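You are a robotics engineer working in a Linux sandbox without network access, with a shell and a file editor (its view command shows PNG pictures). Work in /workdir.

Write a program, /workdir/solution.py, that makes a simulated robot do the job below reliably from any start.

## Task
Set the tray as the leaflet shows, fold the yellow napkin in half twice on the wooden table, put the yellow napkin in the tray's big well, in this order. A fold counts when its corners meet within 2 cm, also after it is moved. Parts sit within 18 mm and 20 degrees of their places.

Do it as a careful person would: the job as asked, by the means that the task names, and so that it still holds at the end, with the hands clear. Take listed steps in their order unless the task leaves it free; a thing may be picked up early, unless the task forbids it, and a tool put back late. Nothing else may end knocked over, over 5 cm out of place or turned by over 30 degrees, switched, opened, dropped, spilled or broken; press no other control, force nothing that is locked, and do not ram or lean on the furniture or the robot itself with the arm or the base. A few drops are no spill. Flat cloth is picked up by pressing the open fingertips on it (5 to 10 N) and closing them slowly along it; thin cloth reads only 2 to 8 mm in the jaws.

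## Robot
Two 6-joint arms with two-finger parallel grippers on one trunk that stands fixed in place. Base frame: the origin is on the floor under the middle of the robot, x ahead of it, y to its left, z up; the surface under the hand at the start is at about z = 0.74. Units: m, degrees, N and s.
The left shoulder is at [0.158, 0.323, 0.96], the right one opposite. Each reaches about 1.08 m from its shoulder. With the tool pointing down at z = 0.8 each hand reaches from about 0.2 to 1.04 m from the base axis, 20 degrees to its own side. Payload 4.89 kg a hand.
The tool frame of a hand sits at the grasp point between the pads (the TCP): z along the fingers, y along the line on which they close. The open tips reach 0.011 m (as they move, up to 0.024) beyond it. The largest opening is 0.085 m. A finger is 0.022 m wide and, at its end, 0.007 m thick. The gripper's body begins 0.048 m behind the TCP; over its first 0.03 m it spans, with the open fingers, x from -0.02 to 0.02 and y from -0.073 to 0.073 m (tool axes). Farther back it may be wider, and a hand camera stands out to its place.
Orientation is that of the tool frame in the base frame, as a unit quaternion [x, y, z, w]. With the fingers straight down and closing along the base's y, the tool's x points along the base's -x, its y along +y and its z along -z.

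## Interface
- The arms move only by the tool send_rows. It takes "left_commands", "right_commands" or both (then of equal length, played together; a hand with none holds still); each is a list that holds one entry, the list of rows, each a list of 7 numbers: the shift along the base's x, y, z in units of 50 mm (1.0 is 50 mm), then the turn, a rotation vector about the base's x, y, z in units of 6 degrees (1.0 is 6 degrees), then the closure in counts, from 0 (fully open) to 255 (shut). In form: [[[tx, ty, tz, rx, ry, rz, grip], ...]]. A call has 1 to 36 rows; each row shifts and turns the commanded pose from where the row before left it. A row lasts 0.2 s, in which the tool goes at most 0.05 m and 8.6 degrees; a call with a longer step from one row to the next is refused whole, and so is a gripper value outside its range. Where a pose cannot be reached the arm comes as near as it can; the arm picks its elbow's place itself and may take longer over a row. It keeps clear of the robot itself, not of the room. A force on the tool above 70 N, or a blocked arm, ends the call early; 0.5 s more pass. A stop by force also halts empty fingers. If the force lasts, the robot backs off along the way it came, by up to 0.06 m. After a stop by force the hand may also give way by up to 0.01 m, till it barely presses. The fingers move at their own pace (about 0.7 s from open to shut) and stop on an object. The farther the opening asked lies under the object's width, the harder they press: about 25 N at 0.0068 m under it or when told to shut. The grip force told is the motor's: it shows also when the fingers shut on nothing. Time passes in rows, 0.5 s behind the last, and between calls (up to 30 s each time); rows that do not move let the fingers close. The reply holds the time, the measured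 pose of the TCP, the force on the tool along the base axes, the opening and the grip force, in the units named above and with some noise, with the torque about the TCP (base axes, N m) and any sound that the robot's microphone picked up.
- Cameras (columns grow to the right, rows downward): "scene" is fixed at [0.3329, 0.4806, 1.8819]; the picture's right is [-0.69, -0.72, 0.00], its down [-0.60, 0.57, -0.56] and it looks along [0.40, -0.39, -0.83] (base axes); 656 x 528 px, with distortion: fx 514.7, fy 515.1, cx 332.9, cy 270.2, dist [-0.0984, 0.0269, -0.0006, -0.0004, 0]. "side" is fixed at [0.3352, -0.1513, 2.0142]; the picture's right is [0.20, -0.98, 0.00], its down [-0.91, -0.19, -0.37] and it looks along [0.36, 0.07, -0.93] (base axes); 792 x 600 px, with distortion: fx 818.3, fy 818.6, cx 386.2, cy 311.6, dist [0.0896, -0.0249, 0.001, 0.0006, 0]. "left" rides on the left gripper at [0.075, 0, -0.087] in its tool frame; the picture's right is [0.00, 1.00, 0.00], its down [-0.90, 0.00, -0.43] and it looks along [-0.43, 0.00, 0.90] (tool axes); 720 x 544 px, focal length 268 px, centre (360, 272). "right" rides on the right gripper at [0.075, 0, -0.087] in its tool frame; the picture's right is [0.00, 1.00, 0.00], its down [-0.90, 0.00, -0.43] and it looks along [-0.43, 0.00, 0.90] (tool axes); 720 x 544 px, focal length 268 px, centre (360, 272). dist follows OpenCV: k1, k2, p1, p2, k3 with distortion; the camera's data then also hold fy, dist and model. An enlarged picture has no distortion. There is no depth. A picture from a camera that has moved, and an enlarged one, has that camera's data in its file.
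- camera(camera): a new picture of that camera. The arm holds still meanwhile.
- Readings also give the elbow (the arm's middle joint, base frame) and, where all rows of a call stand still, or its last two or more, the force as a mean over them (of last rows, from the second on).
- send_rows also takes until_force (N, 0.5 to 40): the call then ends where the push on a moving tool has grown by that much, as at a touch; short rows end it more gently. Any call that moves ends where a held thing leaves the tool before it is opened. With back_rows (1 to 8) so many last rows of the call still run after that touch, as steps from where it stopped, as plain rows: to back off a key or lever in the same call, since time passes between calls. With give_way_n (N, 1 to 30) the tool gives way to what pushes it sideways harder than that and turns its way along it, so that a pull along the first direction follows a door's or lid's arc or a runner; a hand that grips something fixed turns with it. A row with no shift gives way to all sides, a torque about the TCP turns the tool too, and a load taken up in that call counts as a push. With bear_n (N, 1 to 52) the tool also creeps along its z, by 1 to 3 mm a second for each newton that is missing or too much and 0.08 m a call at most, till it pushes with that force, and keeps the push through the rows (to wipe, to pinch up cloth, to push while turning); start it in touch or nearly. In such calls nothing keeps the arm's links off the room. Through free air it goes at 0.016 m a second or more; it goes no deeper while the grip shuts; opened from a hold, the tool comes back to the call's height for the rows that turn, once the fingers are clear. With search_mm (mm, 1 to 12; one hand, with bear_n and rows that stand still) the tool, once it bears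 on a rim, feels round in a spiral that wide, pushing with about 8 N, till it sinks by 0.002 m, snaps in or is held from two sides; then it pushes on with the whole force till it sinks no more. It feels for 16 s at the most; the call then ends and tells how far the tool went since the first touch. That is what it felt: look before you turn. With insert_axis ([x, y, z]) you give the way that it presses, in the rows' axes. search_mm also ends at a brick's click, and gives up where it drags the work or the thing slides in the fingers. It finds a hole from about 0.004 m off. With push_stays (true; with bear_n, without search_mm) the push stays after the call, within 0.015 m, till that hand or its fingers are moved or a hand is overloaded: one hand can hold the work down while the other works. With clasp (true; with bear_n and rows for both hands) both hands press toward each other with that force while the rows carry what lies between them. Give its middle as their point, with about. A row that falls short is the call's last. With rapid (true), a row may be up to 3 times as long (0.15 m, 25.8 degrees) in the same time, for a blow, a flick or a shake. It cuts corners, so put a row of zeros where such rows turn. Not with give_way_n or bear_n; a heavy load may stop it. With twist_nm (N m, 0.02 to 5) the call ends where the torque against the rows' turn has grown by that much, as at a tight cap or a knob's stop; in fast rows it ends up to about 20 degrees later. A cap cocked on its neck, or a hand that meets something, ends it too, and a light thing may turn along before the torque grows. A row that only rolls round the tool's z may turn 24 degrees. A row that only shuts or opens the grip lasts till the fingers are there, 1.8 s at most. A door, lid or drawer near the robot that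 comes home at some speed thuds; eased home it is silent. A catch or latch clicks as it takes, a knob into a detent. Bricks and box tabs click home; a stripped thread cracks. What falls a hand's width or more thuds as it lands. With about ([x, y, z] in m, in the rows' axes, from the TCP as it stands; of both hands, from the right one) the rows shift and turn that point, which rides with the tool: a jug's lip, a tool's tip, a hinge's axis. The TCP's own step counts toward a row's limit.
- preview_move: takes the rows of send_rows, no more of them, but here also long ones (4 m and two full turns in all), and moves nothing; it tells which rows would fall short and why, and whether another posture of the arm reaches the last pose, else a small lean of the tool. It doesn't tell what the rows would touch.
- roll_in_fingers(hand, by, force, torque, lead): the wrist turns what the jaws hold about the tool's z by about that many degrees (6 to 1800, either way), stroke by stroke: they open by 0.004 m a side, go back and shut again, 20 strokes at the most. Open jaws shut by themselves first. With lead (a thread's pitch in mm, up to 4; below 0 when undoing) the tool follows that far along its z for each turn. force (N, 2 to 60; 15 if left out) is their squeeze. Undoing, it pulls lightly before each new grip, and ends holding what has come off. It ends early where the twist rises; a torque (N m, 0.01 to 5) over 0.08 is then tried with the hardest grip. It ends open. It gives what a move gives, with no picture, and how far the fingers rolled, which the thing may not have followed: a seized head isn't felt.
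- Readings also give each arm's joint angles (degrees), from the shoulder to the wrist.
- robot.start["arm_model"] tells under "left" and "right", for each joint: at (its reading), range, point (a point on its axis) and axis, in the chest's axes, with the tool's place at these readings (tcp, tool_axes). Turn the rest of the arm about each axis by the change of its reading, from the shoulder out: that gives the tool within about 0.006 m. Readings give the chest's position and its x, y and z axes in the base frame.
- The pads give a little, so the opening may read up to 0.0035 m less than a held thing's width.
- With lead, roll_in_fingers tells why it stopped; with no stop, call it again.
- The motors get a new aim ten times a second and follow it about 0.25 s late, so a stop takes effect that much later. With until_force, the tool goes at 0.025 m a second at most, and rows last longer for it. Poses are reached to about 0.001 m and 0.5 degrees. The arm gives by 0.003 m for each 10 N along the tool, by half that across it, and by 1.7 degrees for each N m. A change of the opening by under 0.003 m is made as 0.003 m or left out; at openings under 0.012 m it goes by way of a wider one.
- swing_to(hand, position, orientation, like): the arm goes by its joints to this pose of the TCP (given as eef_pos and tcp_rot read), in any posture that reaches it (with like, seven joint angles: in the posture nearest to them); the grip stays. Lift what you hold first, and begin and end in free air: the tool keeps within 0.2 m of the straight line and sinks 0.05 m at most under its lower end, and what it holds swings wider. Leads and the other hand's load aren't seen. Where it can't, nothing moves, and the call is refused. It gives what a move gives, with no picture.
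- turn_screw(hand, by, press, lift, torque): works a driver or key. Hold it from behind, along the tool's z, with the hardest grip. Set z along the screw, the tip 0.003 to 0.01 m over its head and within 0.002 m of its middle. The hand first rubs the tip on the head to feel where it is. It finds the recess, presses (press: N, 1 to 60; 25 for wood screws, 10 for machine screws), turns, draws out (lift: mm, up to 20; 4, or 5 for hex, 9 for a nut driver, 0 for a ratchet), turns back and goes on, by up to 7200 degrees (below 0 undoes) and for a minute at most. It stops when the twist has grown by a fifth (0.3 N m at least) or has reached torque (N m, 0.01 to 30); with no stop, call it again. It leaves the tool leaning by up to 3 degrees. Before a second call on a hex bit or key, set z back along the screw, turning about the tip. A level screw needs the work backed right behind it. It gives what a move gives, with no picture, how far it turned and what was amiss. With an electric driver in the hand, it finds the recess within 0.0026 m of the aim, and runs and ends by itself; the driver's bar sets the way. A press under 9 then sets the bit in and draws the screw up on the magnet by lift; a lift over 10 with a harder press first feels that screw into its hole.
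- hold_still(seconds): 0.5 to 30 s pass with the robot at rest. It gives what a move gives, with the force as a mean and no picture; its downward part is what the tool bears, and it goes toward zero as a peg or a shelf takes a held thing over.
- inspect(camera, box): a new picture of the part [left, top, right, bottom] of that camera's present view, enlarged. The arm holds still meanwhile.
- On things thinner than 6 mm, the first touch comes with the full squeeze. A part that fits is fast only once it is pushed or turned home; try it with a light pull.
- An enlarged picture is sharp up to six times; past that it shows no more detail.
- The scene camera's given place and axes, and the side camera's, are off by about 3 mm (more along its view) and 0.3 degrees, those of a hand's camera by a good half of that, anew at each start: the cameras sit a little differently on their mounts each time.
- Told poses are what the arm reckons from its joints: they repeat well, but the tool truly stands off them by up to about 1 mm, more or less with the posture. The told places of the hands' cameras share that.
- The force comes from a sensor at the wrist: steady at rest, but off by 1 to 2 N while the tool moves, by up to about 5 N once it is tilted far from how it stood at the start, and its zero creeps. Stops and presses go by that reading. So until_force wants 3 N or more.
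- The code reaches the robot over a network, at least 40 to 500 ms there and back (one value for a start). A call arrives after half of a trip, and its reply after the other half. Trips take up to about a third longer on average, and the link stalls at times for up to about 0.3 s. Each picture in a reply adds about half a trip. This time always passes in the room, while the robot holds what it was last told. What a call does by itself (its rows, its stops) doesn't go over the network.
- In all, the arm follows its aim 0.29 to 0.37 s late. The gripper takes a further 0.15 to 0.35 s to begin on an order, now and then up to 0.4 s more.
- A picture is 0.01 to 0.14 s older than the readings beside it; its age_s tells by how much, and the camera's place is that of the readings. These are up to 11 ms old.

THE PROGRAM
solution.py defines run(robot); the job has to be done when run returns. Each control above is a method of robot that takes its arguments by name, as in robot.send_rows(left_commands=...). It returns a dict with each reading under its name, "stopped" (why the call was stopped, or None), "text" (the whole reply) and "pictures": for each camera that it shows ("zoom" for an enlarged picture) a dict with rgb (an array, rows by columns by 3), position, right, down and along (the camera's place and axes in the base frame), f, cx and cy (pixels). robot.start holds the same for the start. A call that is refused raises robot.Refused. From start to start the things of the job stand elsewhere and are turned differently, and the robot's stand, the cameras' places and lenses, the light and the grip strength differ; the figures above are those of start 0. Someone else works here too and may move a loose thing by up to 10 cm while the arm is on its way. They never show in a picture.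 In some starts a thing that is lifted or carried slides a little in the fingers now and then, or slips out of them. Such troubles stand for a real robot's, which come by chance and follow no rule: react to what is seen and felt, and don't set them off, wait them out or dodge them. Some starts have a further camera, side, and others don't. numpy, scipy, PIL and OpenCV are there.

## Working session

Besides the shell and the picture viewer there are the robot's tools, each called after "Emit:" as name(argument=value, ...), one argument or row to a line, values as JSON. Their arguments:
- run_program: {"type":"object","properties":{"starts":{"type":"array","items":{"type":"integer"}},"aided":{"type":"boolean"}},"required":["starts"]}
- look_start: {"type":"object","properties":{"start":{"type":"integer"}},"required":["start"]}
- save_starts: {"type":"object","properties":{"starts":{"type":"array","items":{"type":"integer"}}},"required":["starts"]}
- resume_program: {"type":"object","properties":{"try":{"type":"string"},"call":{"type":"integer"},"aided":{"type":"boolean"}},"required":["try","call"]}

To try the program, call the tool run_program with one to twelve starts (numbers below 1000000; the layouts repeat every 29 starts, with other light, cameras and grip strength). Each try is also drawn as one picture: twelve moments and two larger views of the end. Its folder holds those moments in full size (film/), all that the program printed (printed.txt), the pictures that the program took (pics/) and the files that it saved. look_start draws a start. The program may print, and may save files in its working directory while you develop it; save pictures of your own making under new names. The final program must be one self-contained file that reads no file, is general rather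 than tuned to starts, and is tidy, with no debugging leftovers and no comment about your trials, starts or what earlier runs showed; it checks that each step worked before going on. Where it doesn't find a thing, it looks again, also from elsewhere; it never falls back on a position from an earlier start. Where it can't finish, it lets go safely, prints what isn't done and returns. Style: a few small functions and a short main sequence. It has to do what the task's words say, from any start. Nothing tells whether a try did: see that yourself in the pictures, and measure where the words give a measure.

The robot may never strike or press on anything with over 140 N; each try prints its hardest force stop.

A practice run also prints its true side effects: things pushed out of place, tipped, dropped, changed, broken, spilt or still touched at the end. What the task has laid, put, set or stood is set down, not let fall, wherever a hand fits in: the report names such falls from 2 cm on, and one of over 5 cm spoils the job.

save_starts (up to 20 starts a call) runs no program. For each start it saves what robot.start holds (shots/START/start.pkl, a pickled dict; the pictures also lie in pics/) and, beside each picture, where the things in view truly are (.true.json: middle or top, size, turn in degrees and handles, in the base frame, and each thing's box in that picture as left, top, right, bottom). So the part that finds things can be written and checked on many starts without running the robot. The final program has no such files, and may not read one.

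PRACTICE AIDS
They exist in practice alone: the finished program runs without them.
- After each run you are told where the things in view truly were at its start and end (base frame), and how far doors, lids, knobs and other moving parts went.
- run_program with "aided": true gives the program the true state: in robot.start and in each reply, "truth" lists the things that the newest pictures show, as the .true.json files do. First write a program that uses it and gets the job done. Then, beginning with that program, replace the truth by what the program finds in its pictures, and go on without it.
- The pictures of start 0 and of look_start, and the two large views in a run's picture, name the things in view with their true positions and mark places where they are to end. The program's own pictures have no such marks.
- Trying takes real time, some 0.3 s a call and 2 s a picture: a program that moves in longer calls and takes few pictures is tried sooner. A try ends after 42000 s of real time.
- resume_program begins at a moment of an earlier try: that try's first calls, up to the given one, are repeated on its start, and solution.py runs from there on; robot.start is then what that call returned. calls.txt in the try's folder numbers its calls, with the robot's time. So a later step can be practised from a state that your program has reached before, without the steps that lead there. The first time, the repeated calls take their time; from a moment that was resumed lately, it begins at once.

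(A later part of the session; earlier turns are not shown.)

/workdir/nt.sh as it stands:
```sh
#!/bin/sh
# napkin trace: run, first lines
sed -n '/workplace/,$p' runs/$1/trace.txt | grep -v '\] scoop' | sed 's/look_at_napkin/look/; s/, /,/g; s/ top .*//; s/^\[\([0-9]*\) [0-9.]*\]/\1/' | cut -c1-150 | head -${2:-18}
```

```bash
cd /workdir && cat src/2_sight.py src/3_room.py
```

```text
# ---------------------------------------------------------------- sight

class View:
    """A hand camera's picture as maps of colours, which are judged against the table's wood."""

    def __init__(self, picture):
        self.place = np.array(picture["position"])
        self.axes = np.array([picture["right"], picture["down"], picture["along"]])
        self.focal, self.centre = picture["f"], np.array([picture["cx"], picture["cy"]])
        log = np.log(cv2.GaussianBlur(picture["rgb"].astype(np.float32), (0, 0), 0.7) + 4)
        red, yellow, light = log[..., 0] - log[..., 1], log[..., 1] - log[..., 2], log[..., 1]
        wood = np.array([0.23, 0.36, 5.0])
        for spread in (0.12, 0.08, 0.06, 0.05, 0.05):
            like = (np.hypot(1.5 * (red - wood[0]), yellow - wood[1]) < spread) & (light > 4.2)
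            if like.sum() > 500:
                wood = np.median([red[like], yellow[like], light[like]], axis=1)
        red, yellow, light = red - wood[0], yellow - wood[1], light - wood[2]
        fingers = (light < -0.75) & (np.hypot(red + 0.15, yellow + 0.27) < 0.2)
        fingers[:295] = False
        cloth = ramp(yellow - 2.5 * red, 0.02, 0.11) * ramp(red, -0.25, -0.2) * ramp(yellow, -0.33, -0.27)
        cloth = np.where(log[..., 0] > np.log(254), ramp(abs(yellow), 0.1, 0.18), cloth)
        self.maps = maps = {
            "seen": 1.0 - cv2.dilate(fingers.astype(np.uint8), np.ones((7, 7))),
            "wood": ramp(np.hypot(1.5 * red, yellow), 0.16, 0.1),
            "white": ramp(yellow, -0.08, -0.18) * ramp(red, -0.3, -0.22) * ramp(red, 0.03, -0.04),
            "yellow": ramp(yellow - 2 * red, 0.06, 0.16) * ramp(red, -0.22, -0.15) * ramp(yellow, -0.1, 0.0),
            "green": ramp(red, -0.15, -0.28) * ramp(yellow - red, 0.0, 0.1),
            "orange": ramp(red, 0.08, 0.16) * ramp(yellow, 0.03, 0.13),
            "red": ramp(red - yellow, 0.25, 0.5),
            "blue": ramp(red, -0.16, -0.26) * ramp(yellow, -0.22, -0.34),
            "cloth": ramp(cv2.GaussianBlur(cloth, (0, 0), 1.2), 0.25, 0.6),
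            "checks": ramp(yellow, 0.3, 0.45) * ramp(red, 0.2, 0.15)}
        maps["plain"] = 1 - maps["yellow"]
        maps["crumbs"] = np.maximum(maps["green"], maps["orange"])

    def at(self, colour, points):
        """The colour's share (0 to 1) where these points of the room show; 0 outside the picture."""
        rays = (points - self.place) @ self.axes.T
        pixels = rays[..., :2] / np.maximum(rays[..., 2:], 1e-3) * self.focal + self.centre
        return map_coordinates(self.maps[colour], [pixels[..., 1], pixels[..., 0]], order=1)

    def cast(self, xy, height, foot=TABLE_Z):
        """Where a point this high over the level foot seems to lie on that level."""
        return self.place[:2] + (xy - self.place[:2]) * (self.place[2] - foot) / (self.place[2] - foot - height)


def circle(radius, z, middle=(0.0, 0.0)):
    """An outline: rows of x, y, z and the outward normal."""
    normals = unit(np.arange(28) * 360 / 28)
    return np.c_[lifted(radius * normals + middle, z), normals]


def oblong(length, width, z, middle=(0.0, 0.0), slope=0.0):
    rows = []
    for side, (out, span) in enumerate([(length, width), (width, length)] * 2):
        for along in np.linspace(-0.42, 0.42, max(4, round(20 * span / (length + width)))):
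            x, y = unit(90 * side) * out / 2 + unit(90 * side + 90) * span * along
            rows.append([x + middle[0], y + middle[1], z + slope * (x + length / 2), *unit(90 * side)])
    return np.array(rows)


@dataclass
class Shape:
    """How a thing looks: outlines at some heights, their colour, and spots with the least share of a colour."""
    outlines: list
    colour: str
    marks: list
    good: float
    period: int = 0
    blur: float = 0.005

    def _score(self, view, places, foot, margin):
        """How well the thing would match the view at each place, from 0 to 1."""
        turn = np.exp(1j * np.radians(places[:, 2:]))

        def turned(xy):
            points = (xy[:, 0] + 1j * xy[:, 1]) * turn
            return np.stack([points.real, points.imag], -1)

        normals = turned(self.outlines[0][:, 3:])
        casts = np.array([view.cast(turned(o) + places[:, None, :2], o[:, 2:3], foot) for o in self.outlines])
        edge = np.take_along_axis(casts, (casts * normals).sum(-1).argmax(0)[None, ..., None], 0)[0]
        inner, outer = lifted(edge - margin * normals, foot), lifted(edge + margin * normals, foot)
        seen = view.at("seen", inner) * view.at("seen", outer)
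        contrast = (view.at(self.colour, inner) - view.at(self.colour, outer)) * seen
        score = contrast.sum(1) / np.maximum(seen.sum(1), 0.5 * seen.shape[1])
        for spots, colour, share in self.marks:
            spots = lifted(turned(spots) + places[:, None, :2], foot + spots[:, 2])
            seen = view.at("seen", spots)
            found = ((view.at(colour, spots) * seen).sum(1) + 0.5 * share) / (seen.sum(1) + 0.5)
            score *= 0.2 + 0.8 * ramp(found, max(0.0, share - 0.3), share)
        return score

    def score(self, views, places, foot, margin):
        chunks = np.array_split(places, 1 + len(places) // 3000)
        return np.concatenate([np.mean([self._score(view, chunk, foot, margin) for view in views], 0) for chunk in chunks])

    def refine(self, views, place, foot=TABLE_Z):
        """The best match near this place, and its score."""
        pixel = norm(views[0].place - [*place[:2], foot]) / views[0].focal
        swing = np.degrees(1 / norm(self.outlines[0][:, :2]).max()) * (np.arange(-2, 3) if self.period else np.zeros(1))
        for step in self.blur * np.array([0.6, 0.3, 0.15]):
            places = np.concatenate([lifted(grid(place, 3 * step, step), place[2] + step * turn) for turn in swing])
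            scores = self.score(views, places, foot, max(step, 0.3 * self.blur, 1.5 * pixel))
            place = places[scores > scores.max() - 0.004].mean(0)
        return place, scores.max()

    def find(self, views, points, foot=TABLE_Z, yaws=None):
        """The best match among these points, and its score."""
        spots, colour, _ = self.marks[0]
        points = points[np.max([view.at(colour, lifted(points, foot + spots[0, 2])) for view in views], 0) > 0.5]
        if not len(points):
            return None, 0.0
        yaws = np.arange(0.0, max(self.period, 1), 10) if yaws is None else yaws
        places = np.concatenate([lifted(points, yaw) for yaw in yaws])
        order = np.argsort(-self.score(views, places, foot, self.blur))
        return max((self.refine(views, places[k], foot) for k in order[:3]), key=lambda match: match[1])


@dataclass
class Part:
    """A part of the set: its look, its size, and how the fingers take it."""
    shape: Shape
    radius: float
    height: float
    width: float
    opening: float
    tips: float
    turns: tuple = tuple(range(0, 360, 15))
    ahead: float = 0.0


TRAY = Shape([oblong(0.36, 0.22, 0.012)], "blue", [(circle(0.03, 0), "blue", 0.3)], 0.5, 180, 0.012)
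MATS = Shape([np.r_[oblong(0.043, 0.063, 0, (0.067, 0)), circle(0.032, 0, (0.13, 0.05)), circle(0.032, 0, (0.13, -0.05))]],
             "orange", [], 0.2, 360)
TABLE = Shape([oblong(0.575, 1.17, 0, (0.2875, 0))], "wood", [(circle(0.005, 0, (0.02, 0)), "seen", 0.01)], 0.3, 360, 0.015)
EDGE = Shape([np.array([[0, left, 0, -1, 0] for left in np.linspace(-0.25, 0.25, 51)])], "wood", [], 0.4, 360, 0.006)
LEAFLET = Shape([oblong(0.11, 0.42, 0, (0.055, 0), 1.37)], "white", [(circle(0.005, 0.02), "white", 0.01)], 0.25, 360, 0.012)
CORNER = Shape([np.array([row for step in np.linspace(0.004, 0.05, 10) for row in ([step, 0, 0.001, 0, -1], [0, step, 0.001, -1, 0])])],
               "cloth", [(circle(0.006, 0.001, (0.014, 0.014)), "cloth", 0.7)], 0.6, 360, 0.008)
PARTS = {
    "glass": Part(Shape([circle(0.021, 0.058)], "white",
                        [(circle(0.012, 0.058), "white", 0.8), (circle(0.025, 0.04), "yellow", 0.2)], 0.5, 0, 0.008),
                  0.028, 0.068, 0.056, 0.08, 0.016),
    "saucer": Part(Shape([circle(0.03, 0.008), circle(0.028, 0.002)], "white",
                         [(circle(0.015, 0.005), "white", 0.8), (circle(0.033, 0.005), "plain", 0.9)], 0.65),
                   0.03, 0.009, 0.06, 0.08, 0.0015),
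    "pot": Part(Shape([circle(0.027, 0.035), circle(0.025, 0.002)], "crumbs",
                      [(circle(0.008, 0.032), "orange", 0.6), (circle(0.025, 0.035), "green", 0.4)], 0.33),
                0.027, 0.035, 0.054, 0.078, 0.008),
    "rest": Part(Shape([oblong(0.056, 0.036, 0.012), oblong(0.056, 0.036, 0.002)], "white",
                       [(circle(0.01, 0.007), "white", 0.8), (oblong(0.064, 0.044, 0.007), "plain", 0.9)], 0.65, 180),
                 0.032, 0.013, 0.056, 0.076, 0.003, (90, -90)),
    "lid": Part(Shape([circle(0.027, 0.004)], "green", [(circle(0.012, 0.005), "green", 0.8)], 0.55),
                0.027, 0.026, 0.015, 0.04, 0.014),
    "spoon": Part(Shape([oblong(0.085, 0.013, 0.011), oblong(0.085, 0.013, 0.002)], "red",
                        [(oblong(0.05, 0.002, 0.008), "red", 0.8), (oblong(0.024, 0.008, 0.005, (0.08, 0)), "white", 0.5)], 0.55, 360),
                  0.012, 0.012, 0.014, 0.034, 0.005, (0, 180), 0.016),
}


# ---------------------------------------------------------------- the table and what is on it

class Room:
    """What is known of the table and its things, and the ways of the hands between them."""

    def __init__(self, robot):
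        self.arms = Arms(robot)
        self.tray = self.table = self.leaflet = self.napkin = None
        self.places, self.feet, self.set_down = {}, {}, set()
        self.heap = np.zeros((0, 2))

    def spots(self, step, margin=0.0):
        """A grid over the table top."""
        local = grid(np.array([0.2875, 0.0]), 0.585, step)
        return from_frame(self.table, local[(abs(local - [0.2875, 0.0]) < np.array([0.2875, 0.585]) - margin).all(1)])

    def ground(self, xy):
        return FLOOR_Z if (abs(to_frame(self.tray, xy)) < [0.18, 0.11]).all() else TABLE_Z

    def discs(self, but=None):
        """The parts as upright discs: x, y, radius and top."""
        discs = [[9.0, 9.0, 0.0, 0.0]]
        for name, place in self.places.items():
            steps = np.arange(-0.04, 0.1, 0.015) if name == "spoon" else [0.0]
            discs += [[*from_frame(place, [step, 0]), PARTS[name].radius, self.feet[name] + PARTS[name].height]
                      for step in steps if name != but]
        return np.array(discs)

    def from_leaflet(self, points):
        ahead, left = to_frame(self.leaflet, points).T
        return np.hypot(np.maximum(0.59 * (points[:, 2] - TABLE_Z) - 0.81 * ahead, 0), np.maximum(abs(left) - 0.21, 0))

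    def from_heap(self, points):
        return norm(points[:, None, :2] - self.heap).min(1, initial=1.0) - 0.012

    def free_round(self, points, but=None):
        """How far the bare table reaches round each point."""
        discs = self.discs(but)
        return np.min([(norm(points[:, None] - discs[:, :2]) - discs[:, 2]).min(1), self.from_heap(points),
                       self.from_leaflet(lifted(points, TABLE_Z)), (abs(to_frame(self.tray, points)) - [0.18, 0.11]).max(1),
                       0.02 + (np.array([0.2875, 0.585]) - abs(to_frame(self.table, points) - [0.2875, 0])).min(1)], 0)

    def clearance(self, pose, width, discs):
        centres, radii = hand_balls(pose, width)
        gaps = np.hypot(np.maximum(norm(centres[:, None, :2] - discs[:, :2]) - discs[:, 2], 0),
                        np.maximum(centres[:, None, 2] - discs[:, 3], 0))
        return (np.minimum(gaps.min(1), self.from_leaflet(centres)) - radii).min()

    def travel(self, hand, goal, opening=None, speed=0.2):
        """Takes a hand to a pose over the things on the table and in front of the leaflet."""
        arms, start = self.arms, self.arms.pose(hand)
        height = max(min(start[2], goal[2]), TABLE_Z + 0.125)
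        way = [shifted(pose, max(0.0, height - pose[2])) for pose in (start, goal)]
        if self.leaflet is not None and norm(start[:2] - goal[:2]) > 0.15:
            front = to_frame(self.table, from_frame(self.leaflet, [[0, 0.21], [0, -0.21]]))[:, 0].min() - 0.05
            way[1:1] = [shifted(pose, 0, -max(0.0, to_frame(self.table, pose)[0] - front) * unit(self.table[2])) for pose in way]
        way = [pose for pose, after in zip(way, [*way[1:], goal]) if norm(pose - after) > 0.002] + [goal]
        arms.go({hand: way}, speed, opening)

    def make_way(self, hand):
        """Parks the other hand: the left one near its shoulder, the right one over the tray."""
        other = HANDS[hand == "left"]
        if other == "left":
            park = np.array([*(self.arms.base["left"] + [0.4, 0.05, 0.08]), 0, 0, 0])
        else:
            park = np.array([*from_frame(self.tray, [-0.15, -0.02]), TABLE_Z + 0.3, self.tray[2], 0, 0])
        if norm(self.arms.pose(other)[:3] - park[:3]) > 0.02:
            self.travel(other, park, OPEN)

    def look(self, xy, height, hand=None, yaw=None):
        """A view of xy, from the nearer hand unless one is named."""
        hand = hand or min(HANDS, key=lambda h: norm(xy - self.arms.base[h][:2]))
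        self.make_way(hand)
        self.travel(hand, self.arms.view_pose(hand, xy, height, yaw), OPEN)
        return self.arms.view(hand)

    def find_tray(self):
        """Finds the tray, and which way round it stands."""
        for camera in ("right", "scene", "left", "right", "scene"):
            place, score = TRAY.find([self.arms.view(camera)], grid(self.arms.base["right"] + [0.5, 0, 0], 0.7, 0.015), FLOOR_Z)
            if score < TRAY.good:
                continue
            view = self.look(place[:2], 0.4, "right")
            place, score = TRAY.find([view], grid(place, 0.15, 0.01), FLOOR_Z)
            if score > 0.8:
                matches = [MATS.refine([view], place + [0, 0, half], FLOOR_Z)[1] for half in (0, 180)]
                if max(matches) > MATS.good:
                    self.tray = place + [0, 0, 180 * np.argmax(matches)]
                    return view
        raise Trouble("the tray was not found")

    def survey(self):
        """Finds the tray, the table, the leaflet, the napkin and the parts."""
        views = [self.find_tray()]
        for aim in ((-0.09, 0.33), (-0.04, 0.66), (-0.15, 0.15), (0.05, 0.45)):
            views.append(self.look(from_frame(self.tray, aim), 0.42, yaw=self.tray[2]))
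            if len(views) < 3:
                continue
            yaws = self.tray[2] + np.arange(-20, 21, 4)
            table, sure = TABLE.find(views, from_frame(self.tray, grid(np.array([-0.25, 0.3]), 0.21, 0.015)), yaws=yaws[3:-3])
            leaflet, surer = LEAFLET.find(views, from_frame(self.tray, grid(np.array([0.2, 0.35]), 0.3, 0.015)), yaws=yaws)
            if sure > TABLE.good and surer > LEAFLET.good:
                self.table, self.leaflet = table, leaflet
                self.spot_heap(views[1])
                self.spot_parts(views, PARTS)
                return
        raise Trouble("the table or the leaflet was not found")

    def spot_heap(self, view):
        """Notes where the crumpled napkin lies."""
        points = self.spots(0.004)
        points = points[view.at("checks", lifted(points, TABLE_Z + 0.005)) > 0.5]
        points = points[self.from_leaflet(lifted(points, TABLE_Z)) > 0]
        self.napkin = np.median(points, 0) if len(points) else from_frame(self.table, [0.15, 0])
        if len(points):
            points = points[norm(points - self.napkin) < 0.18]
            self.heap = np.unique(np.round(points / 0.015), axis=0) * 0.015

    def spot_parts(self, views, names, reach=None):
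        """Notes the named parts that stand on the table in these views, or near their last places; returns their names."""
        found = []
        for name in (name for name in PARTS if name in names):
            shape, matches = PARTS[name].shape, []
            points = self.spots(0.005) if reach is None else grid(self.places[name], reach, 0.004)
            points = points[self.from_leaflet(lifted(points, TABLE_Z)) > 0]
            for view in views:
                clear = np.ones(len(points), bool)
                if name in ("saucer", "rest") and "glass" in self.places:
                    clear = norm(points - view.cast(self.places["glass"][:2], 0.055)) > 0.03
                place, score = shape.find([view], points[clear])
                if score > shape.good:
                    matches.append((score - norm(place[:2] - view.place[:2]), tuple(place)))
            if matches:
                self.places[name] = np.array(max(matches)[1])
                self.feet[name] = self.ground(self.places[name])
                found.append(name)
        return found

    def seek(self, name, last=None):
        """Looks for a part, first round its last place and then all over the table."""
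        aims = [] if last is None else [last[:2]]
        aims += [from_frame(self.table, aim) for aim in ((0.15, 0.3), (0.4, 0.4), (0.2, 0), (0.12, 0.5), (0.25, -0.3), (0.3, 0.2))]
        for aim in aims:
            if self.spot_parts([self.look(aim, 0.36)], [name]):
                return
        raise Trouble(f"the {name} was not found")
```

```bash
cd /workdir && cat src/4_tray.py; ls runs | tail -30
```

```text
# ---------------------------------------------------------------- setting the tray

# The leaflet's steps in order: the part, what it stands on, its place on that, and the height of its foot over the tray's floor.
SETTING = {
    "saucer": ("tray", (0.13, 0.05, 0), 0.0),
    "glass": ("saucer", (0, 0, 0), 0.004),
    "pot": ("tray", (0.13, -0.05, 0), 0.0),
    "rest": ("tray", (0.067, 0, 90), 0.0),
    "lid": ("pot", (0, 0, 0), 0.029),
    "spoon": ("rest", (0, 0.01, -90), 0.009),
}
HOVER = 0.1


@dataclass
class Grip:
    """How a hand holds a part: its yaw against the part's, and its lean ahead and aside."""
    name: str
    hand: str
    turn: float
    pitch: float
    roll: float

    def pose(self, place, foot):
        part, yaw = PARTS[self.name], place[2] + self.turn
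        return tip_pose(from_frame(place, [part.ahead, 0]), foot + part.tips, yaw,
                        self.pitch * unit(yaw) + self.roll * unit(yaw + 90), part.width)


def aim_for(room, name):
    """The place and foot height that the leaflet gives a part."""
    support, (ahead, left, turn), rise = SETTING[name]
    origin = room.tray if support == "tray" else np.array([*room.places[support][:2], room.tray[2]])
    return np.array([*from_frame(origin, [ahead, left]), origin[2] + turn]), FLOOR_Z + rise


def strain(room, grip, place, foot, discs):
    """How awkward this grip is at this place; infinite where the hand cannot get there."""
    pose = grip.pose(place, foot)
    wrist = pose[:3] - 0.242 * rotation(pose).apply([0, 0, 1])
    if not room.arms.reaches(grip.hand, shifted(pose, 0.025)) or to_frame(room.tray, wrist)[1] < -0.09:
        return np.inf
    opening = PARTS[grip.name].opening
    gap = room.clearance(pose, opening, discs)
    cloth = room.from_heap(from_frame(pose[[0, 1, 3]], [[0, opening / 2], [0, -opening / 2]])).min()
    twist = abs(wrap(pose[3] - room.arms.outward(grip.hand, pose)))
    tight = np.inf if gap < -0.006 else 2500 * max(0.0, 0.012 - gap) + 30 * ramp(cloth, 0.02, 0.0)
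    return grip.pitch + 4 * abs(grip.roll) + 0.05 * twist + tight


def grips(room, name, hand, place, foot, leans):
    """The hand's possible grips of a part with their strains, the easiest first."""
    discs = room.discs(but=name)
    options = [Grip(name, hand, turn, *lean) for turn, lean in product(PARTS[name].turns, leans)]
    strains = [strain(room, grip, place, foot, discs) for grip in options]
    return [(strains[k], options[k]) for k in np.argsort(strains) if strains[k] < np.inf]


def easiest_way(room, grip, aim, foot, period):
    """Of the aim's turns by the period, the one at which the grip is easiest, with its strain."""
    discs = room.discs(but=grip.name)
    discs = discs[norm(discs[:, :2] - aim[:2]) > 0.02] if foot > TABLE_Z else discs
    aims = [aim + [0, 0, turn] for turn in range(0, 360, period)]
    return min(((strain(room, grip, place, foot, discs), place) for place in aims), key=lambda way: way[0])


def direct_plan(room, name, place, foot):
    """The right hand's easiest way to take a part from this place to the tray: strain, grip and aim."""
    aim, aim_foot = aim_for(room, name)
    plans = [(np.inf, None, None)]
    for pitch in (0, 10, 20):
        for cost, grip in grips(room, name, "right", place, foot, [(pitch, 0)])[:2]:
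            more, turned = easiest_way(room, grip, aim, aim_foot, PARTS[name].shape.period or 15)
            plans.append((cost + more, grip, turned))
    return min(plans, key=lambda plan: plan[0])


def relay_plan(room, name):
    """A grip and a free spot of the table, for a part that cannot go to the tray in one move."""
    leans = list(product((0, 10, 20, 26, 32), (0, 4, -4) if name in ("saucer", "rest") else (0, 8, -8, 16, -16)))
    options = [option for hand in HANDS for option in grips(room, name, hand, room.places[name], room.feet[name], leans)[:2]]
    spots = room.spots(0.02, 0.05)
    free = room.free_round(spots) - (0.06 if name == "spoon" else 0.03)
    for _, grip in sorted(options, key=lambda option: option[0]):
        far = np.max([norm(spots - room.arms.base[hand][:2]) for hand in (grip.hand, "right")], 0)
        plans = []
        for k in [k for k in np.argsort(np.maximum(far, 0.88) - np.minimum(free, 0.05)) if free[k] > 0.008][:12]:
            for turn in (0, 180) if PARTS[name].shape.period else (0,):
                spot = np.array([*spots[k], room.arms.outward("right", spots[k]) + PARTS[name].turns[0] + turn])
                cost, spot = easiest_way(room, grip, spot, TABLE_Z, PARTS[name].shape.period or 15)
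                if cost < np.inf and (name != "spoon" or room.free_round(from_frame(spot, [[0.085, 0]]))[0] > 0.025):
                    plans.append((cost + direct_plan(room, name, spot, TABLE_Z)[0], tuple(spot)))
            if plans and min(plans)[0] < 60:
                break
        if plans and min(plans)[0] < np.inf:
            return grip, np.array(min(plans)[1])
    return None, None


def draw_nearer(room, name):
    """Presses a fingertip on a flat part that no grip can reach, and slides it toward the robot."""
    arms, place, discs, ways = room.arms, room.places[name], room.discs(but=name), []
    for hand, lean, yaw, swerve in product(HANDS, (0, 20, 30, 38, 46), range(0, 360, 30), (0, 30, -30)):
        out = arms.outward(hand, place)
        pose = tip_pose(place[:2], TABLE_Z + PARTS[name].height, out + yaw, lean * unit(out), 0.0)
        if arms.reaches(hand, shifted(pose, 0.01)) and hand_balls(pose, 0.0)[0][4, 2] > TABLE_Z + 0.05:
            track = -np.outer((0.0, 0.03, 0.06, 0.09), unit(out + swerve))
            gap = min(room.clearance(shifted(pose, 0, step), 0.0, discs) for step in track)
            free = room.free_round(place[:2] + track[1:], but=name).min() - PARTS[name].radius
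            ways.append((min(gap, 0.015) + min(free, 0.015) - 0.0001 * (lean + abs(swerve)), gap, hand, pose, track[-1]))
    _, gap, hand, pose, shift = max(ways, key=lambda way: way[0], default=(0, -1, 0, 0, 0))
    if gap < -0.006 or name not in ("saucer", "rest", "spoon"):
        raise Trouble(f"no hand can take the {name}")
    room.make_way(hand)
    room.travel(hand, shifted(pose, HOVER), 0.0)
    arms.go({hand: [shifted(pose, 0.05), shifted(pose, 0.008)]}, 0.1)
    arms.move({hand: [shifted(pose, -0.012)]}, 0.02, until_force=4)
    arms.move({hand: [shifted(arms.pose(hand), 0, shift)]}, 0.04)
    arms.go({hand: [shifted(arms.pose(hand), HOVER)]}, 0.12)
    room.seek(name, room.places.pop(name) + [*shift, 0])


def sighted(room, view, name, place, foot):
    """The part's exact place if the view shows it at about this one, else None."""
    shape = PARTS[name].shape
    match, score = shape.refine([view], shape.refine([view], place, foot)[0], foot)
    return match if score > 0.4 * shape.good else None


def pick(room, grip):
    """Closes in on a part, looking again at each height; tells whether it is held."""
    arms, hand, name, part = room.arms, grip.hand, grip.name, PARTS[grip.name]
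    planned, foot = room.places[name], room.feet[name]
    room.make_way(hand)
    room.travel(hand, shifted(grip.pose(planned, foot), HOVER), part.opening)
    for rise in (part.height - part.tips + 0.012, 0.0, None):
        view = arms.view(hand)
        place = sighted(room, view, name, room.places[name], foot)
        if place is None or norm(place[:2] - room.places[name][:2]) > (0.015 if rise else 0.01):
            break
        if rise is None:
            arms.jaws([hand], 0.0)
            if abs(arms.width(hand) - part.width) < 0.005:
                return True
            arms.jaws([hand], part.opening)
            break
        room.places[name] = place
        pose = shifted(grip.pose(place, foot), rise)
        arms.move({hand: [pose]}, 0.12) if rise else arms.move({hand: [pose]}, 0.025, until_force=5)
        if norm(arms.pose(hand)[:3] - pose[:3]) > 0.005:
            break
    arms.go({hand: [shifted(arms.pose(hand), 0.02), shifted(grip.pose(planned, foot), HOVER)]}, 0.12)
    relocate(room, name, hand)
    return False


def relocate(room, name, hand):
    """Finds a part again that is not where it was thought to be."""
    view = room.arms.view(hand)
    place = sighted(room, view, name, room.places[name], room.feet[name])
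    if place is not None:
        room.places[name] = place
    elif not room.spot_parts([view], [name], 0.14):
        room.seek(name, room.places.pop(name))


def follow_tray(room, view):
    """Takes note if the tray, with what is on it, stands elsewhere than was thought."""
    place, score = TRAY.find([view], grid(room.tray, 0.15, 0.015), FLOOR_Z, room.tray[2] + np.arange(-30, 31, 6))
    if score > max(0.8, TRAY.score([view], room.tray[None], FLOOR_Z, TRAY.blur)[0] + 0.3):
        for name in (name for name in room.places if room.feet[name] > TABLE_Z):
            old = room.places[name]
            room.places[name] = np.array([*from_frame(place, to_frame(room.tray, old)), old[2] + place[2] - room.tray[2]])
        room.tray = place


def seat(arms, hand, pose, recessed):
    """Lowers the held part till it touches; where it lands on a rim, feels round for the recess."""
    for step in [(0, 0), (1, 0), (-1, 0), (0, 1), (0, -1), (2, 0), (-2, 0), (1, 1), (-1, -1), (1, -1), (-1, 1), (0, 0)]:
        aim = shifted(pose, 0, 0.003 * np.array(step) @ unit(pose[3] + np.array([0, 90])))
        arms.move({hand: [shifted(aim, 0.011)]}, 0.06)
        arms.move({hand: [shifted(aim, -0.008)]}, 0.012, until_force=3.5)
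        if not recessed or arms.pose(hand)[2] < pose[2] + 0.002:
            return
        arms.move({hand: [shifted(aim, 0.011)]}, 0.06)


def carry(room, grip, aim, foot):
    """Takes the held part to the aim and sets it down by touch."""
    arms, hand, name, part = room.arms, grip.hand, grip.name, PARTS[grip.name]
    start = arms.pose(hand)
    high = start[2] - grip.pose(room.places[name], room.feet[name])[2]
    room.set_down.discard(name)
    try:
        arms.go({hand: [shifted(start, 0.03), shifted(start, HOVER)]}, 0.12)
        room.travel(hand, shifted(grip.pose(aim, foot), HOVER), speed=0.16)
        view, pose = arms.view(hand), grip.pose(aim, foot)
        offset = arms.pose(hand) - pose
        held = sighted(room, view, name, aim + [*offset[:2], 0], foot + offset[2] - high)
        slide = 0.0 if held is None else (held[:2] - aim[:2] - offset[:2]) @ unit(pose[3])
        if foot > TABLE_Z:
            before = aim_for(room, name)[0]
            follow_tray(room, view)
            aim = aim + aim_for(room, name)[0] - before
        pose = shifted(grip.pose(aim, foot), high, -slide * unit(pose[3]))
        arms.go({hand: [shifted(pose, 0.06), shifted(pose, 0.02)]}, 0.12)
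    except Trouble:
        if abs(arms.width(hand) - part.width) < 0.005:
            raise
    if abs(arms.width(hand) - part.width) < 0.005:
        seat(arms, hand, pose, foot > FLOOR_Z)
        room.places[name], room.feet[name] = aim, foot
        room.set_down.add(name)
        arms.jaws([hand], min(part.opening, part.width + 0.016))
        arms.go({hand: [shifted(arms.pose(hand), 0.04), shifted(pose, HOVER)]}, 0.15)
    else:
        room.places[name][:2], room.feet[name] = arms.pose(hand)[:2], room.ground(arms.pose(hand))
        arms.go({hand: [shifted(arms.pose(hand), max(0.0, start[2] + HOVER - arms.pose(hand)[2]))]}, 0.12, part.opening)
    relocate(room, name, hand)


def in_place(room, name):
    if name not in room.set_down or room.feet[name] == TABLE_Z:
        return False
    miss, period = room.places[name] - aim_for(room, name)[0], PARTS[name].shape.period
    return norm(miss[:2]) < 0.009 and (not period or abs(wrap(miss[2], period)) < 10)


def set_part(room, name):
    """Brings a part to its place on the tray, by way of a spot on the table if it must."""
    for _ in range(8):
        if name not in room.places:
            room.seek(name)
        if in_place(room, name):
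            return
        cost, grip, aim = direct_plan(room, name, room.places[name], room.feet[name])
        foot = aim_for(room, name)[1]
        if cost > 75:
            (grip, aim), foot = relay_plan(room, name), TABLE_Z
        if grip is None:
            draw_nearer(room, name)
        elif pick(room, grip):
            carry(room, grip, aim, foot)
    if not in_place(room, name):
        raise Trouble(f"the {name} would not stay in its place")
016_start13
016_start15
016_start16
016_start17
016_start18
016_start19
016_start3
016_start8
016_start9
017_start13
018_start13
019_start13
020_start13
021_start13
022_start13
023_start13
024_start13
025_start13
026_start0
026_start1
026_start11
026_start12
026_start16
026_start18
026_start2
026_start3
026_start4
026_start5
026_start6
026_start9
```

```bash
cd /workdir && for s in 4 6; do echo "== $s"; ./nt.sh 026_start$s 40; done
```

```text
== 4
185 workplace [0,100,0] [ 0.6001  0.0023 -0.2063]
188 look C [[232,10,1],[308,-26,3],[254,-121,1],[83,34,1]] 03:151 12:109 01:84 32:231 02:133 13:233
188 steps_done 0 [196,-42,7] size [208. 209.] fill 0.83
188 corners [83,33,-82]:0.97 [304,-95,103]:0.60 [217,49,-176]:0.63 [112,-116,18]:0.60
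195 slide ['left'] [107,15,-38] [257,345,-38]
201 look C [[296,112,2],[296,-20,1],[43,163,1],[253,382,1]] 03:273 12:312 01:132 32:303 02:258 13:404
201 steps_done 0 [260,183,-40] size [306. 306.] fill 0.77
201 corners [44,162,-39]:0.97 [254,387,-127]:0.97 [297,-19,56]:0.94 [366,91,93]:0.65
210 slide ['left','right'] [149,274,-43] [-22,100,0]
214 corner_by left [-15,255] 
215 corner_by right [-13,-56] C [[250,139,1],[290,-50,1],[-15,-51,-17],[-16,254,0]] 03:290 12:306 01:193 32:305 02:327 13:431
220 held right C [[250,139,1],[290,-50,1],[-22,-51,7],[-16,253,5]] 03:289 12:312 01:193 32:304 02:332 13:431
223 corner_by left [-4,253] 
224 corner_by right [-11,-58] C [[-19,253,-17],[-17,-52,-12],[136,-52,78],[139,254,72]] 03:181 12:178 01:305 32:306 02:355 13:354
231 look C [[-19,253,-18],[-14,-52,-22],[-4,-56,1],[2,253,3]] 03:30 12:25 01:305 32:309 02:310 13:306
231 steps_done 1 [57,101,0] size [170. 316.] fill 0.89
240 slide ['left','right'] [57,101,0] [136,100,90]
244 corner_by left [-17,187] 
245 corner_by right [-14,12] C [[-16,16,-3],[293,17,1],[297,40,1],[-15,45,0]] 03:29 12:23 01:309 32:312 02:314 13:309
250 held right C [[-18,19,4],[292,17,1],[296,41,1],[-16,45,5]] 03:26 12:24 01:310 32:312 02:315 13:309
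253 corner_by left [-5,210] 
254 corner_by right [1,26] C [[139,19,70],[-14,28,-22],[-19,85,-35],[221,157,1]] 03:175 12:59 01:179 32:253 02:201 13:269
263 look C [[8,35,6],[-14,25,-23],[-17,80,-38],[117,188,9]] 03:188 12:57 01:38 32:178 02:68 13:212
263 steps_done 0 [62,125,0] size [172. 196.] fill 0.85
263 corners [142,215,-179]:0.99 [-10,27,1]:0.95 [140,25,86]:0.97 [-14,212,-90]:0.66
269 slide ['left'] [121,193,-26] [377,345,-26]
273 look C [[251,192,3],[215,183,1],[203,239,2],[370,341,6]] 03:191 12:57 01:37 32:196 02:67 13:221
273 steps_done 0 [301,273,-3] size [192. 184.] fill 0.90
273 corners [213,184,-3]:1.00 [211,370,-92]:0.99 [396,363,-179]:0.94 [386,175,84]:0.88 [200,241,-7]:0.61
279 slide ['left'] [236,204,-22] [78,60,-22]
283 look C [[96,52,2],[58,41,1],[50,98,2],[218,198,7]] 03:190 12:58 01:40 32:196 02:65 13:224
283 steps_done 0 [148,131,-2] size [189. 186.] fill 0.94
283 corners [245,220,179]:0.93 [59,228,-92]:0.98 [58,42,-3]:0.96 [228,33,84]:0.93
289 slide ['left'] [80,206,-27] [332,450,-27]
291 look C [[226,350,3],[194,375,1],[234,416,2],[416,353,7]] 03:190 12:57 01:41 32:193 02:66 13:223
291 steps_done 0 [317,360,41] size [186. 190.] fill 0.91
291 corners [194,377,-54]:1.00 [451,353,134]:0.91 [298,238,35]:0.85 [330,486,-138]:0.78
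297 slide ['left'] [223,372,-11] [93,105,-11]
301 look C [[102,89,3],[62,91,1],[67,144,2],[247,214,6]] 03:191 12:53 01:40 32:193 02:65 13:222
301 steps_done 0 [168,157,-11] size [190. 186.] fill 0.92
== 6
199 workplace [-2,20,0] [0.5988 0.0365 0.1459]
202 look C [[202,-1,1],[229,-63,18],[157,-180,1],[54,58,1]] 03:159 12:138 01:69 32:259 02:185 13:213
202 steps_done 0 [134,-49,-17] size [205. 216.] fill 0.76
202 corners [57,57,-103]:0.99 [162,-179,41]:0.66 [258,26,163]:0.72
209 slide ['left'] [72,31,-31] [332,255,-31]
215 look C [[254,42,7],[266,-26,13],[70,162,1],[332,284,2]] 03:254 12:271 01:69 32:289 02:220 13:317
215 steps_done 0 [268,131,35] size [296. 270.] fill 0.68
215 corners [233,-49,23]:0.98 [68,159,-56]:0.99 [332,286,-130]:0.84 [185,50,67]:0.61
221 slide ['left'] [244,-21,-28] [227,-135,-28]
227 look C [[268,-44,4],[251,-133,5],[55,103,1],[344,220,1]] 03:275 12:306 01:91 32:312 02:258 13:365
227 steps_done 0 [261,42,29] size [306. 302.] fill 0.75
227 corners [53,101,-62]:0.99 [218,-157,30]:0.86 [345,220,-160]:0.91 [327,-93,78]:0.81
236 slide ['left','right'] [199,160,-68] [-24,20,0]
240 corner_by left [-13,181] 
241 corner_by right [-8,-133] C [[233,48,1],[285,-134,1],[-18,-134,-19],[-14,175,-21]] 03:279 12:304 01:189 32:309 02:311 13:431
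246 held right C [[233,48,1],[284,-134,1],[-27,-131,7],[-17,173,4]] 03:280 12:311 01:189 32:304 02:316 13:430
249 corner_by left [-9,168] 
250 corner_by right [1,-143] C [[-17,164,-21],[-16,-144,-11],[135,-130,79],[138,175,69]] 03:180 12:176 01:308 32:305 02:346 13:363
257 look C [[-10,166,-34],[-4,-137,-50],[-2,-143,3],[8,165,2]] 03:40 12:53 01:303 32:308 02:311 13:307
257 steps_done 1 [64,11,-1] size [149. 322.] fill 0.93
266 slide ['left','right'] [64,11,-1] [137,21,90]
270 corner_by left [-20,94] 
271 corner_by right [-15,-85] C [[-16,-84,-1],[295,-92,1],[295,-41,2],[-15,-38,-1]] 03:46 12:51 01:311 32:310 02:314 13:315
276 held right C [[-18,-83,4],[294,-92,1],[295,-41,2],[-17,-37,2]] 03:46 12:51 01:312 32:312 02:316 13:316
279 corner_by left [-10,104] 
280 corner_by right [2,-88] C [[140,-82,69],[-18,-89,-19],[-14,-9,-36],[206,59,1]] 03:170 12:82 01:181 32:233 02:200 13:270
287 look C [[13,-81,7],[-19,-89,-19],[-13,-10,-37],[97,53,13]] 03:158 12:81 01:42 32:136 02:87 13:186
287 steps_done 0 [65,9,-1] size [163. 193.] fill 0.93
287 corners [-14,-87,-1]:0.99 [141,-89,86]:0.99 [-17,106,-88]:0.77 [136,105,179]:0.77
294 slide ['left'] [121,-66,-35] [408,360,-35]
298 look C [[397,264,4],[390,224,1],[313,227,1],[313,386,14]] 03:149 12:77 01:41 32:160 02:91 13:180
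298 steps_done 0 [330,326,-23] size [184. 194.] fill 0.87
298 corners [390,224,73]:0.96 [448,361,137]:0.79 [212,272,-21]:0.81 [311,226,65]:0.64 [276,440,-109]:0.61
304 slide ['left'] [239,284,-9] [92,105,-9]
308 look C [[262,90,6],[258,50,1],[169,52,1],[162,210,13]] 03:156 12:89 01:41 32:159 02:101 13:187
308 steps_done 0 [183,150,-16] size [197. 192.] fill 0.89
308 corners [258,49,76]:0.98 [303,206,155]:0.90 [62,94,-20]:0.94 [125,262,-111]:0.68 [168,51,68]:0.66
315 slide ['right'] [243,75,33] [348,-120,33]
318 look C [[366,-98,5],[364,-142,1],[274,-137,1],[260,18,12]] 03:157 12:90 01:44 32:156 02:100 13:191
318 steps_done 0 [284,-39,-12] size [198. 189.] fill 0.89
```

```bash
cd /workdir && for s in 9 16 12; do echo "== $s"; ./nt.sh 026_start$s 45; done
```

```text
== 9
196 workplace [-2,40,0] [ 0.5988 -0.0047  0.1414]
198 look C [[209,-6,1],[249,-73,11],[201,-167,1],[84,40,1]] 03:133 12:106 01:78 32:237 02:161 13:199
198 steps_done 0 [157,-47,-18] size [195. 214.] fill 0.78
198 corners [81,43,-104]:0.99 [200,-165,77]:0.82 [205,51,-106]:0.60
205 slide ['left'] [96,17,-35] [332,255,-35]
211 look C [[270,26,1],[230,-93,1],[66,158,1],[344,283,1]] 03:267 12:299 01:126 32:305 02:243 13:393
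211 steps_done 0 [270,91,27] size [303. 295.] fill 0.76
211 corners [67,153,-61]:0.95 [233,-98,37]:0.94 [348,276,-153]:0.77
220 slide ['left','right'] [150,27,34] [-24,40,0]
224 corner_by left [0,187] 
225 corner_by right [-18,-101] C [[206,-35,1],[-20,-99,-13],[-23,192,-10],[284,202,2]] 03:250 12:291 01:236 32:307 02:323 13:429
230 held right C [[206,-35,1],[-23,-100,7],[-24,195,6],[284,202,2]] 03:250 12:295 01:239 32:308 02:325 13:431
233 corner_by left [-10,193] 
234 corner_by right [-9,-110] C [[-17,-108,-9],[136,-100,77],[133,194,76],[-15,203,-12]] 03:311 12:294 01:176 32:172 02:348 13:350
241 look C [[-17,-106,-18],[-5,-104,2],[-7,195,4],[-16,203,-14]] 03:309 12:299 01:23 32:22 02:302 13:308
241 steps_done 1 [58,45,0] size [168. 318.] fill 0.89
250 slide ['left','right'] [58,45,0] [135,41,90]
254 corner_by left [-22,110] 
255 corner_by right [-21,-46] C [[290,-43,1],[287,-23,4],[-15,-26,-1],[-19,-42,-10]] 03:309 12:302 01:20 32:19 02:304 13:308
260 held right C [[290,-43,1],[286,-23,4],[-18,-22,4],[-23,-41,6]] 03:313 12:304 01:20 32:20 02:308 13:311
263 corner_by left [-18,107] 
264 corner_by right [-8,-56] C [[-16,-51,0],[-13,-19,-22],[140,-22,67],[138,-41,74]] 03:171 12:177 01:39 32:20 02:173 13:179
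273 look C [[-20,-51,-4],[-16,-18,-24],[5,-33,8],[-2,-51,3]] 03:19 12:41 01:39 32:20 02:34 13:45
273 steps_done 0 [50,37,-1] size [182. 178.] fill 0.88
273 corners [141,-53,90]:0.89 [142,125,-179]:0.96 [-23,-50,-3]:0.97 [-30,117,-83]:0.74
280 slide ['left'] [121,103,-29] [363,330,-29]
282 look C [[217,174,7],[207,206,1],[245,192,5],[236,174,2]] 03:20 12:41 01:34 32:20 02:33 13:43
282 steps_done 2 [295,254,1] size [176. 176.] fill 0.95
284 STOP stopped in row 19 (left hand): the force on the tool passed its limit at 87 N (the readings are from after the stop) (hand on the other arm);
284 RETRY stopped in row 19 (left hand): the force on the tool passed its limit at 87 N (the readings are from after the stop) (hand on the other arm)
288 TROUBLE the arm fell short
288 real 2432
== 16
150 workplace [0,100,0] [ 0.6016 -0.001  -0.1206]
152 look C [[181,66,1],[245,10,21],[140,-58,2],[75,142,6]] 03:130 12:127 01:87 32:211 02:131 13:216
152 steps_done 0 [140,24,-1] size [212. 223.] fill 0.74
152 corners [73,142,-113]:1.00 [193,139,-147]:0.64
159 slide ['left'] [85,114,-33] [347,330,-33]
165 look C [[227,118,1],[187,26,1],[85,239,1],[365,365,9]] 03:283 12:237 01:101 32:307 02:187 13:383
165 steps_done 0 [278,195,25] size [306. 260.] fill 0.69
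165 corners [186,26,13]:0.97 [86,238,-57]:0.99 [370,367,-158]:0.91 [392,284,-76]:0.63
174 slide ['left','right'] [228,302,-66] [-22,100,0]
178 corner_by left [-18,253] 
179 corner_by right [-7,-59] C [[206,94,1],[241,-32,1],[-11,-56,-19],[-19,253,-6]] 03:276 12:254 01:131 32:309 02:265 13:386
184 held right C [[206,94,1],[241,-32,1],[-25,-53,7],[-20,251,7]] 03:276 12:267 01:131 32:304 02:274 13:385
187 corner_by left [15,252] 
188 corner_by right [27,-57] C [[17,252,1],[23,-56,1],[136,-52,81],[137,253,75]] 03:141 12:138 01:308 32:305 02:337 13:337
195 look C [[17,252,1],[23,-56,1],[22,-54,1],[25,252,5]] 03:9 12:2 01:308 32:306 02:306 13:308
195 steps_done 1 [97,99,1] size [158. 313.] fill 0.96
204 slide ['left','right'] [97,99,1] [135,100,90]
208 corner_by left [-20,180] 
209 corner_by right [-23,19] C [[-18,25,-3],[290,23,1],[288,22,1],[-20,33,2]] 03:10 12:2 01:308 32:308 02:306 13:310
214 held right C [[-20,27,6],[290,23,1],[288,22,1],[-21,36,6]] 03:9 12:2 01:310 32:309 02:308 13:311
217 corner_by left [0,168] 
218 corner_by right [15,18] C [[139,27,74],[15,19,2],[13,21,2],[140,36,73]] 03:9 12:3 01:144 32:146 02:145 13:145
227 look C [[21,18,3],[13,19,2],[11,21,2],[23,24,5]] 03:7 12:3 01:8 32:13 02:10 13:12
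227 steps_done 2 [80,97,0] size [177. 164.] fill 0.90
233 slide ['right'] [80,97,0] [63,100,0]
235 corner_by right [-5,17] C [[4,20,3],[-3,21,2],[-6,23,2],[6,26,5]] 03:7 12:4 01:7 32:13 02:10 13:11
240 held right C [[4,20,3],[-4,23,0],[-5,25,1],[6,26,5]] 03:7 12:2 01:9 32:12 02:10 13:12
256 look C [[25,-34,3],[13,-41,2],[15,-40,1],[68,64,3]] 03:107 12:2 01:14 32:117 02:12 13:119
256 steps_done 0 [55,57,18] size [179. 172.] fill 0.84
256 corners [12,-43,16]:0.97 [166,2,106]:0.89 [112,157,-158]:0.74
264 slide ['left'] [27,-17,-43] [422,450,-43]
268 look C [[445,428,3],[438,416,2],[436,419,1],[398,527,3]] 03:109 12:4 01:14 32:114 02:13 13:118
268 steps_done 0 [403,513,-18] size [161. 164.] fill 0.87
268 corners [302,458,-15]:0.94 [507,563,160]:0.80 [440,413,58]:0.79
274 slide ['left'] [328,473,-3] [182,225,-3]
278 look C [[312,191,3],[308,178,2],[306,183,1],[249,283,3]] 03:112 12:5 01:14 32:116 02:10 13:121
278 steps_done 2 [254,272,-12] size [161. 162.] fill 0.96
280 RETRY the arm fell short
282 STOP stopped in row 1 (left hand): the force on the tool passed its limit at 74 N (the readings are from after the stop) (hand on the other arm); 
282 TROUBLE stopped in row 1 (left hand): the force on the tool passed its limit at 74 N (the readings are from after the stop) (hand on the other arm
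282 real 2670
== 12
106 workplace [0,280,-1] [ 6.520000e-01 -1.939000e-01  3.144474e+02]
108 look C [[204,3,1],[238,-89,8],[123,-138,1],[98,92,1]] 03:139 12:125 01:98 32:232 02:163 13:229
108 steps_done 0 [150,-42,-11] size [209. 235.] fill 0.76
108 corners [94,92,-115]:1.00 [234,66,-145]:0.66 [238,-94,74]:0.64
114 slide ['right'] [105,64,45] [317,345,45]
128 look C [[292,92,1],[253,-27,1],[61,215,1],[323,376,1]] 03:285 12:309 01:126 32:306 02:261 13:409
128 steps_done 0 [273,177,36] size [311. 304.] fill 0.76
128 corners [59,209,-55]:0.92 [325,373,-144]:0.88 [251,-33,41]:1.00 [361,102,85]:0.69
137 slide ['left','right'] [155,88,38] [-22,280,-1]
141 corner_by left [-17,436] 
142 corner_by right [-12,129] C [[290,118,1],[-17,131,-8],[-13,435,-9],[294,427,1]] 03:309 12:304 01:308 32:307 02:439 13:429
147 held right C [[290,118,1],[-19,131,5],[-14,435,4],[294,427,1]] 03:309 12:305 01:310 32:308 02:440 13:431
150 corner_by left [-3,431] 
151 corner_by right [-8,123] C [[-19,126,-13],[138,129,71],[140,434,71],[-16,433,-16]] 03:307 12:305 01:178 32:179 02:356 13:352
158 look C [[-21,126,-15],[2,126,3],[6,434,2],[-16,433,-16]] 03:307 12:308 01:29 32:28 02:309 13:308
158 steps_done 0 [55,280,-3] size [180. 326.] fill 0.88
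158 corners [136,110,84]:0.92 [142,440,-175]:0.93 [-21,121,-3]:0.86 [-5,433,-89]:0.66
161 MOVED C [[-21,126,-15],[2,126,3],[6,434,2],[-16,433,-16]] 03:307 12:308 01:29 32:28 02:309 13:308
161 RETRY the napkin has moved
164 look C [[-21,126,-15],[2,126,3],[6,434,2],[-16,433,-16]] 03:307 12:308 01:29 32:28 02:309 13:308
164 steps_done 0 [52,271,0] size [184. 348.] fill 0.83
164 corners [137,110,84]:0.88 [142,440,-176]:0.94 [-22,120,-3]:0.81
170 slide ['right'] [123,417,62] [332,450,62]
174 look C [[67,259,1],[93,247,2],[241,521,1],[215,533,1]] 03:311 12:311 01:29 32:29 02:314 13:311
174 steps_done 1 [210,355,-28] size [173. 321.] fill 0.97
184 slide ['left','right'] [210,355,-28] [138,279,89]
188 corner_by left [-10,332] 
189 RETRY the napkin's right corner does not lie flat
200 look C [[247,193,1],[284,222,1],[-16,281,-12],[-13,274,-43]] 03:276 12:306 01:46 32:32 02:278 13:305
200 steps_done 0 [128,307,-17] size [336. 184.] fill 0.83
200 corners [306,350,167]:0.90 [0,423,-101]:0.83 [250,186,72]:0.80 [283,219,81]:0.66
206 slide ['right'] [281,334,49] [452,375,49]
212 look C [[367,265,19],[380,300,1],[134,331,2],[109,322,1]] 03:265 12:247 01:42 32:27 02:242 13:272
212 steps_done 0 [286,352,-16] size [325. 171.] fill 0.84
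212 corners [105,319,-22]:1.00 [467,382,154]:0.81 [155,474,-102]:0.89 [327,262,82]:0.63
218 slide ['right'] [133,331,58] [77,-30,58]
224 look C [[316,109,5],[318,159,1],[81,-41,2],[59,-54,1]] 03:304 12:310 01:50 32:26 02:279 13:336
224 steps_done 1 [159,91,38] size [328. 171.] fill 0.92
233 slide ['left','right'] [159,91,128] [142,278,89]
237 corner_by left [-3,353] 
238 corner_by right [-17,202] C [[278,194,5],[310,232,1],[1,218,3],[-18,208,-14]] 03:297 12:310 01:50 32:28 02:278 13:330
243 held right C [[278,194,5],[310,232,1],[-1,218,2],[-24,209,6]] 03:302 12:311 01:50 32:25 02:280 13:335
246 corner_by left [100,359] 
247 corner_by right [-13,194] C [[-16,199,-13],[101,322,1],[233,336,9],[136,207,75]] 03:176 12:134 01:170 32:175 02:285 13:142
256 look C [[-6,189,-35],[85,326,0],[82,349,19],[-8,207,-1]] 03:38 12:30 01:168 32:169 02:190 13:151
```

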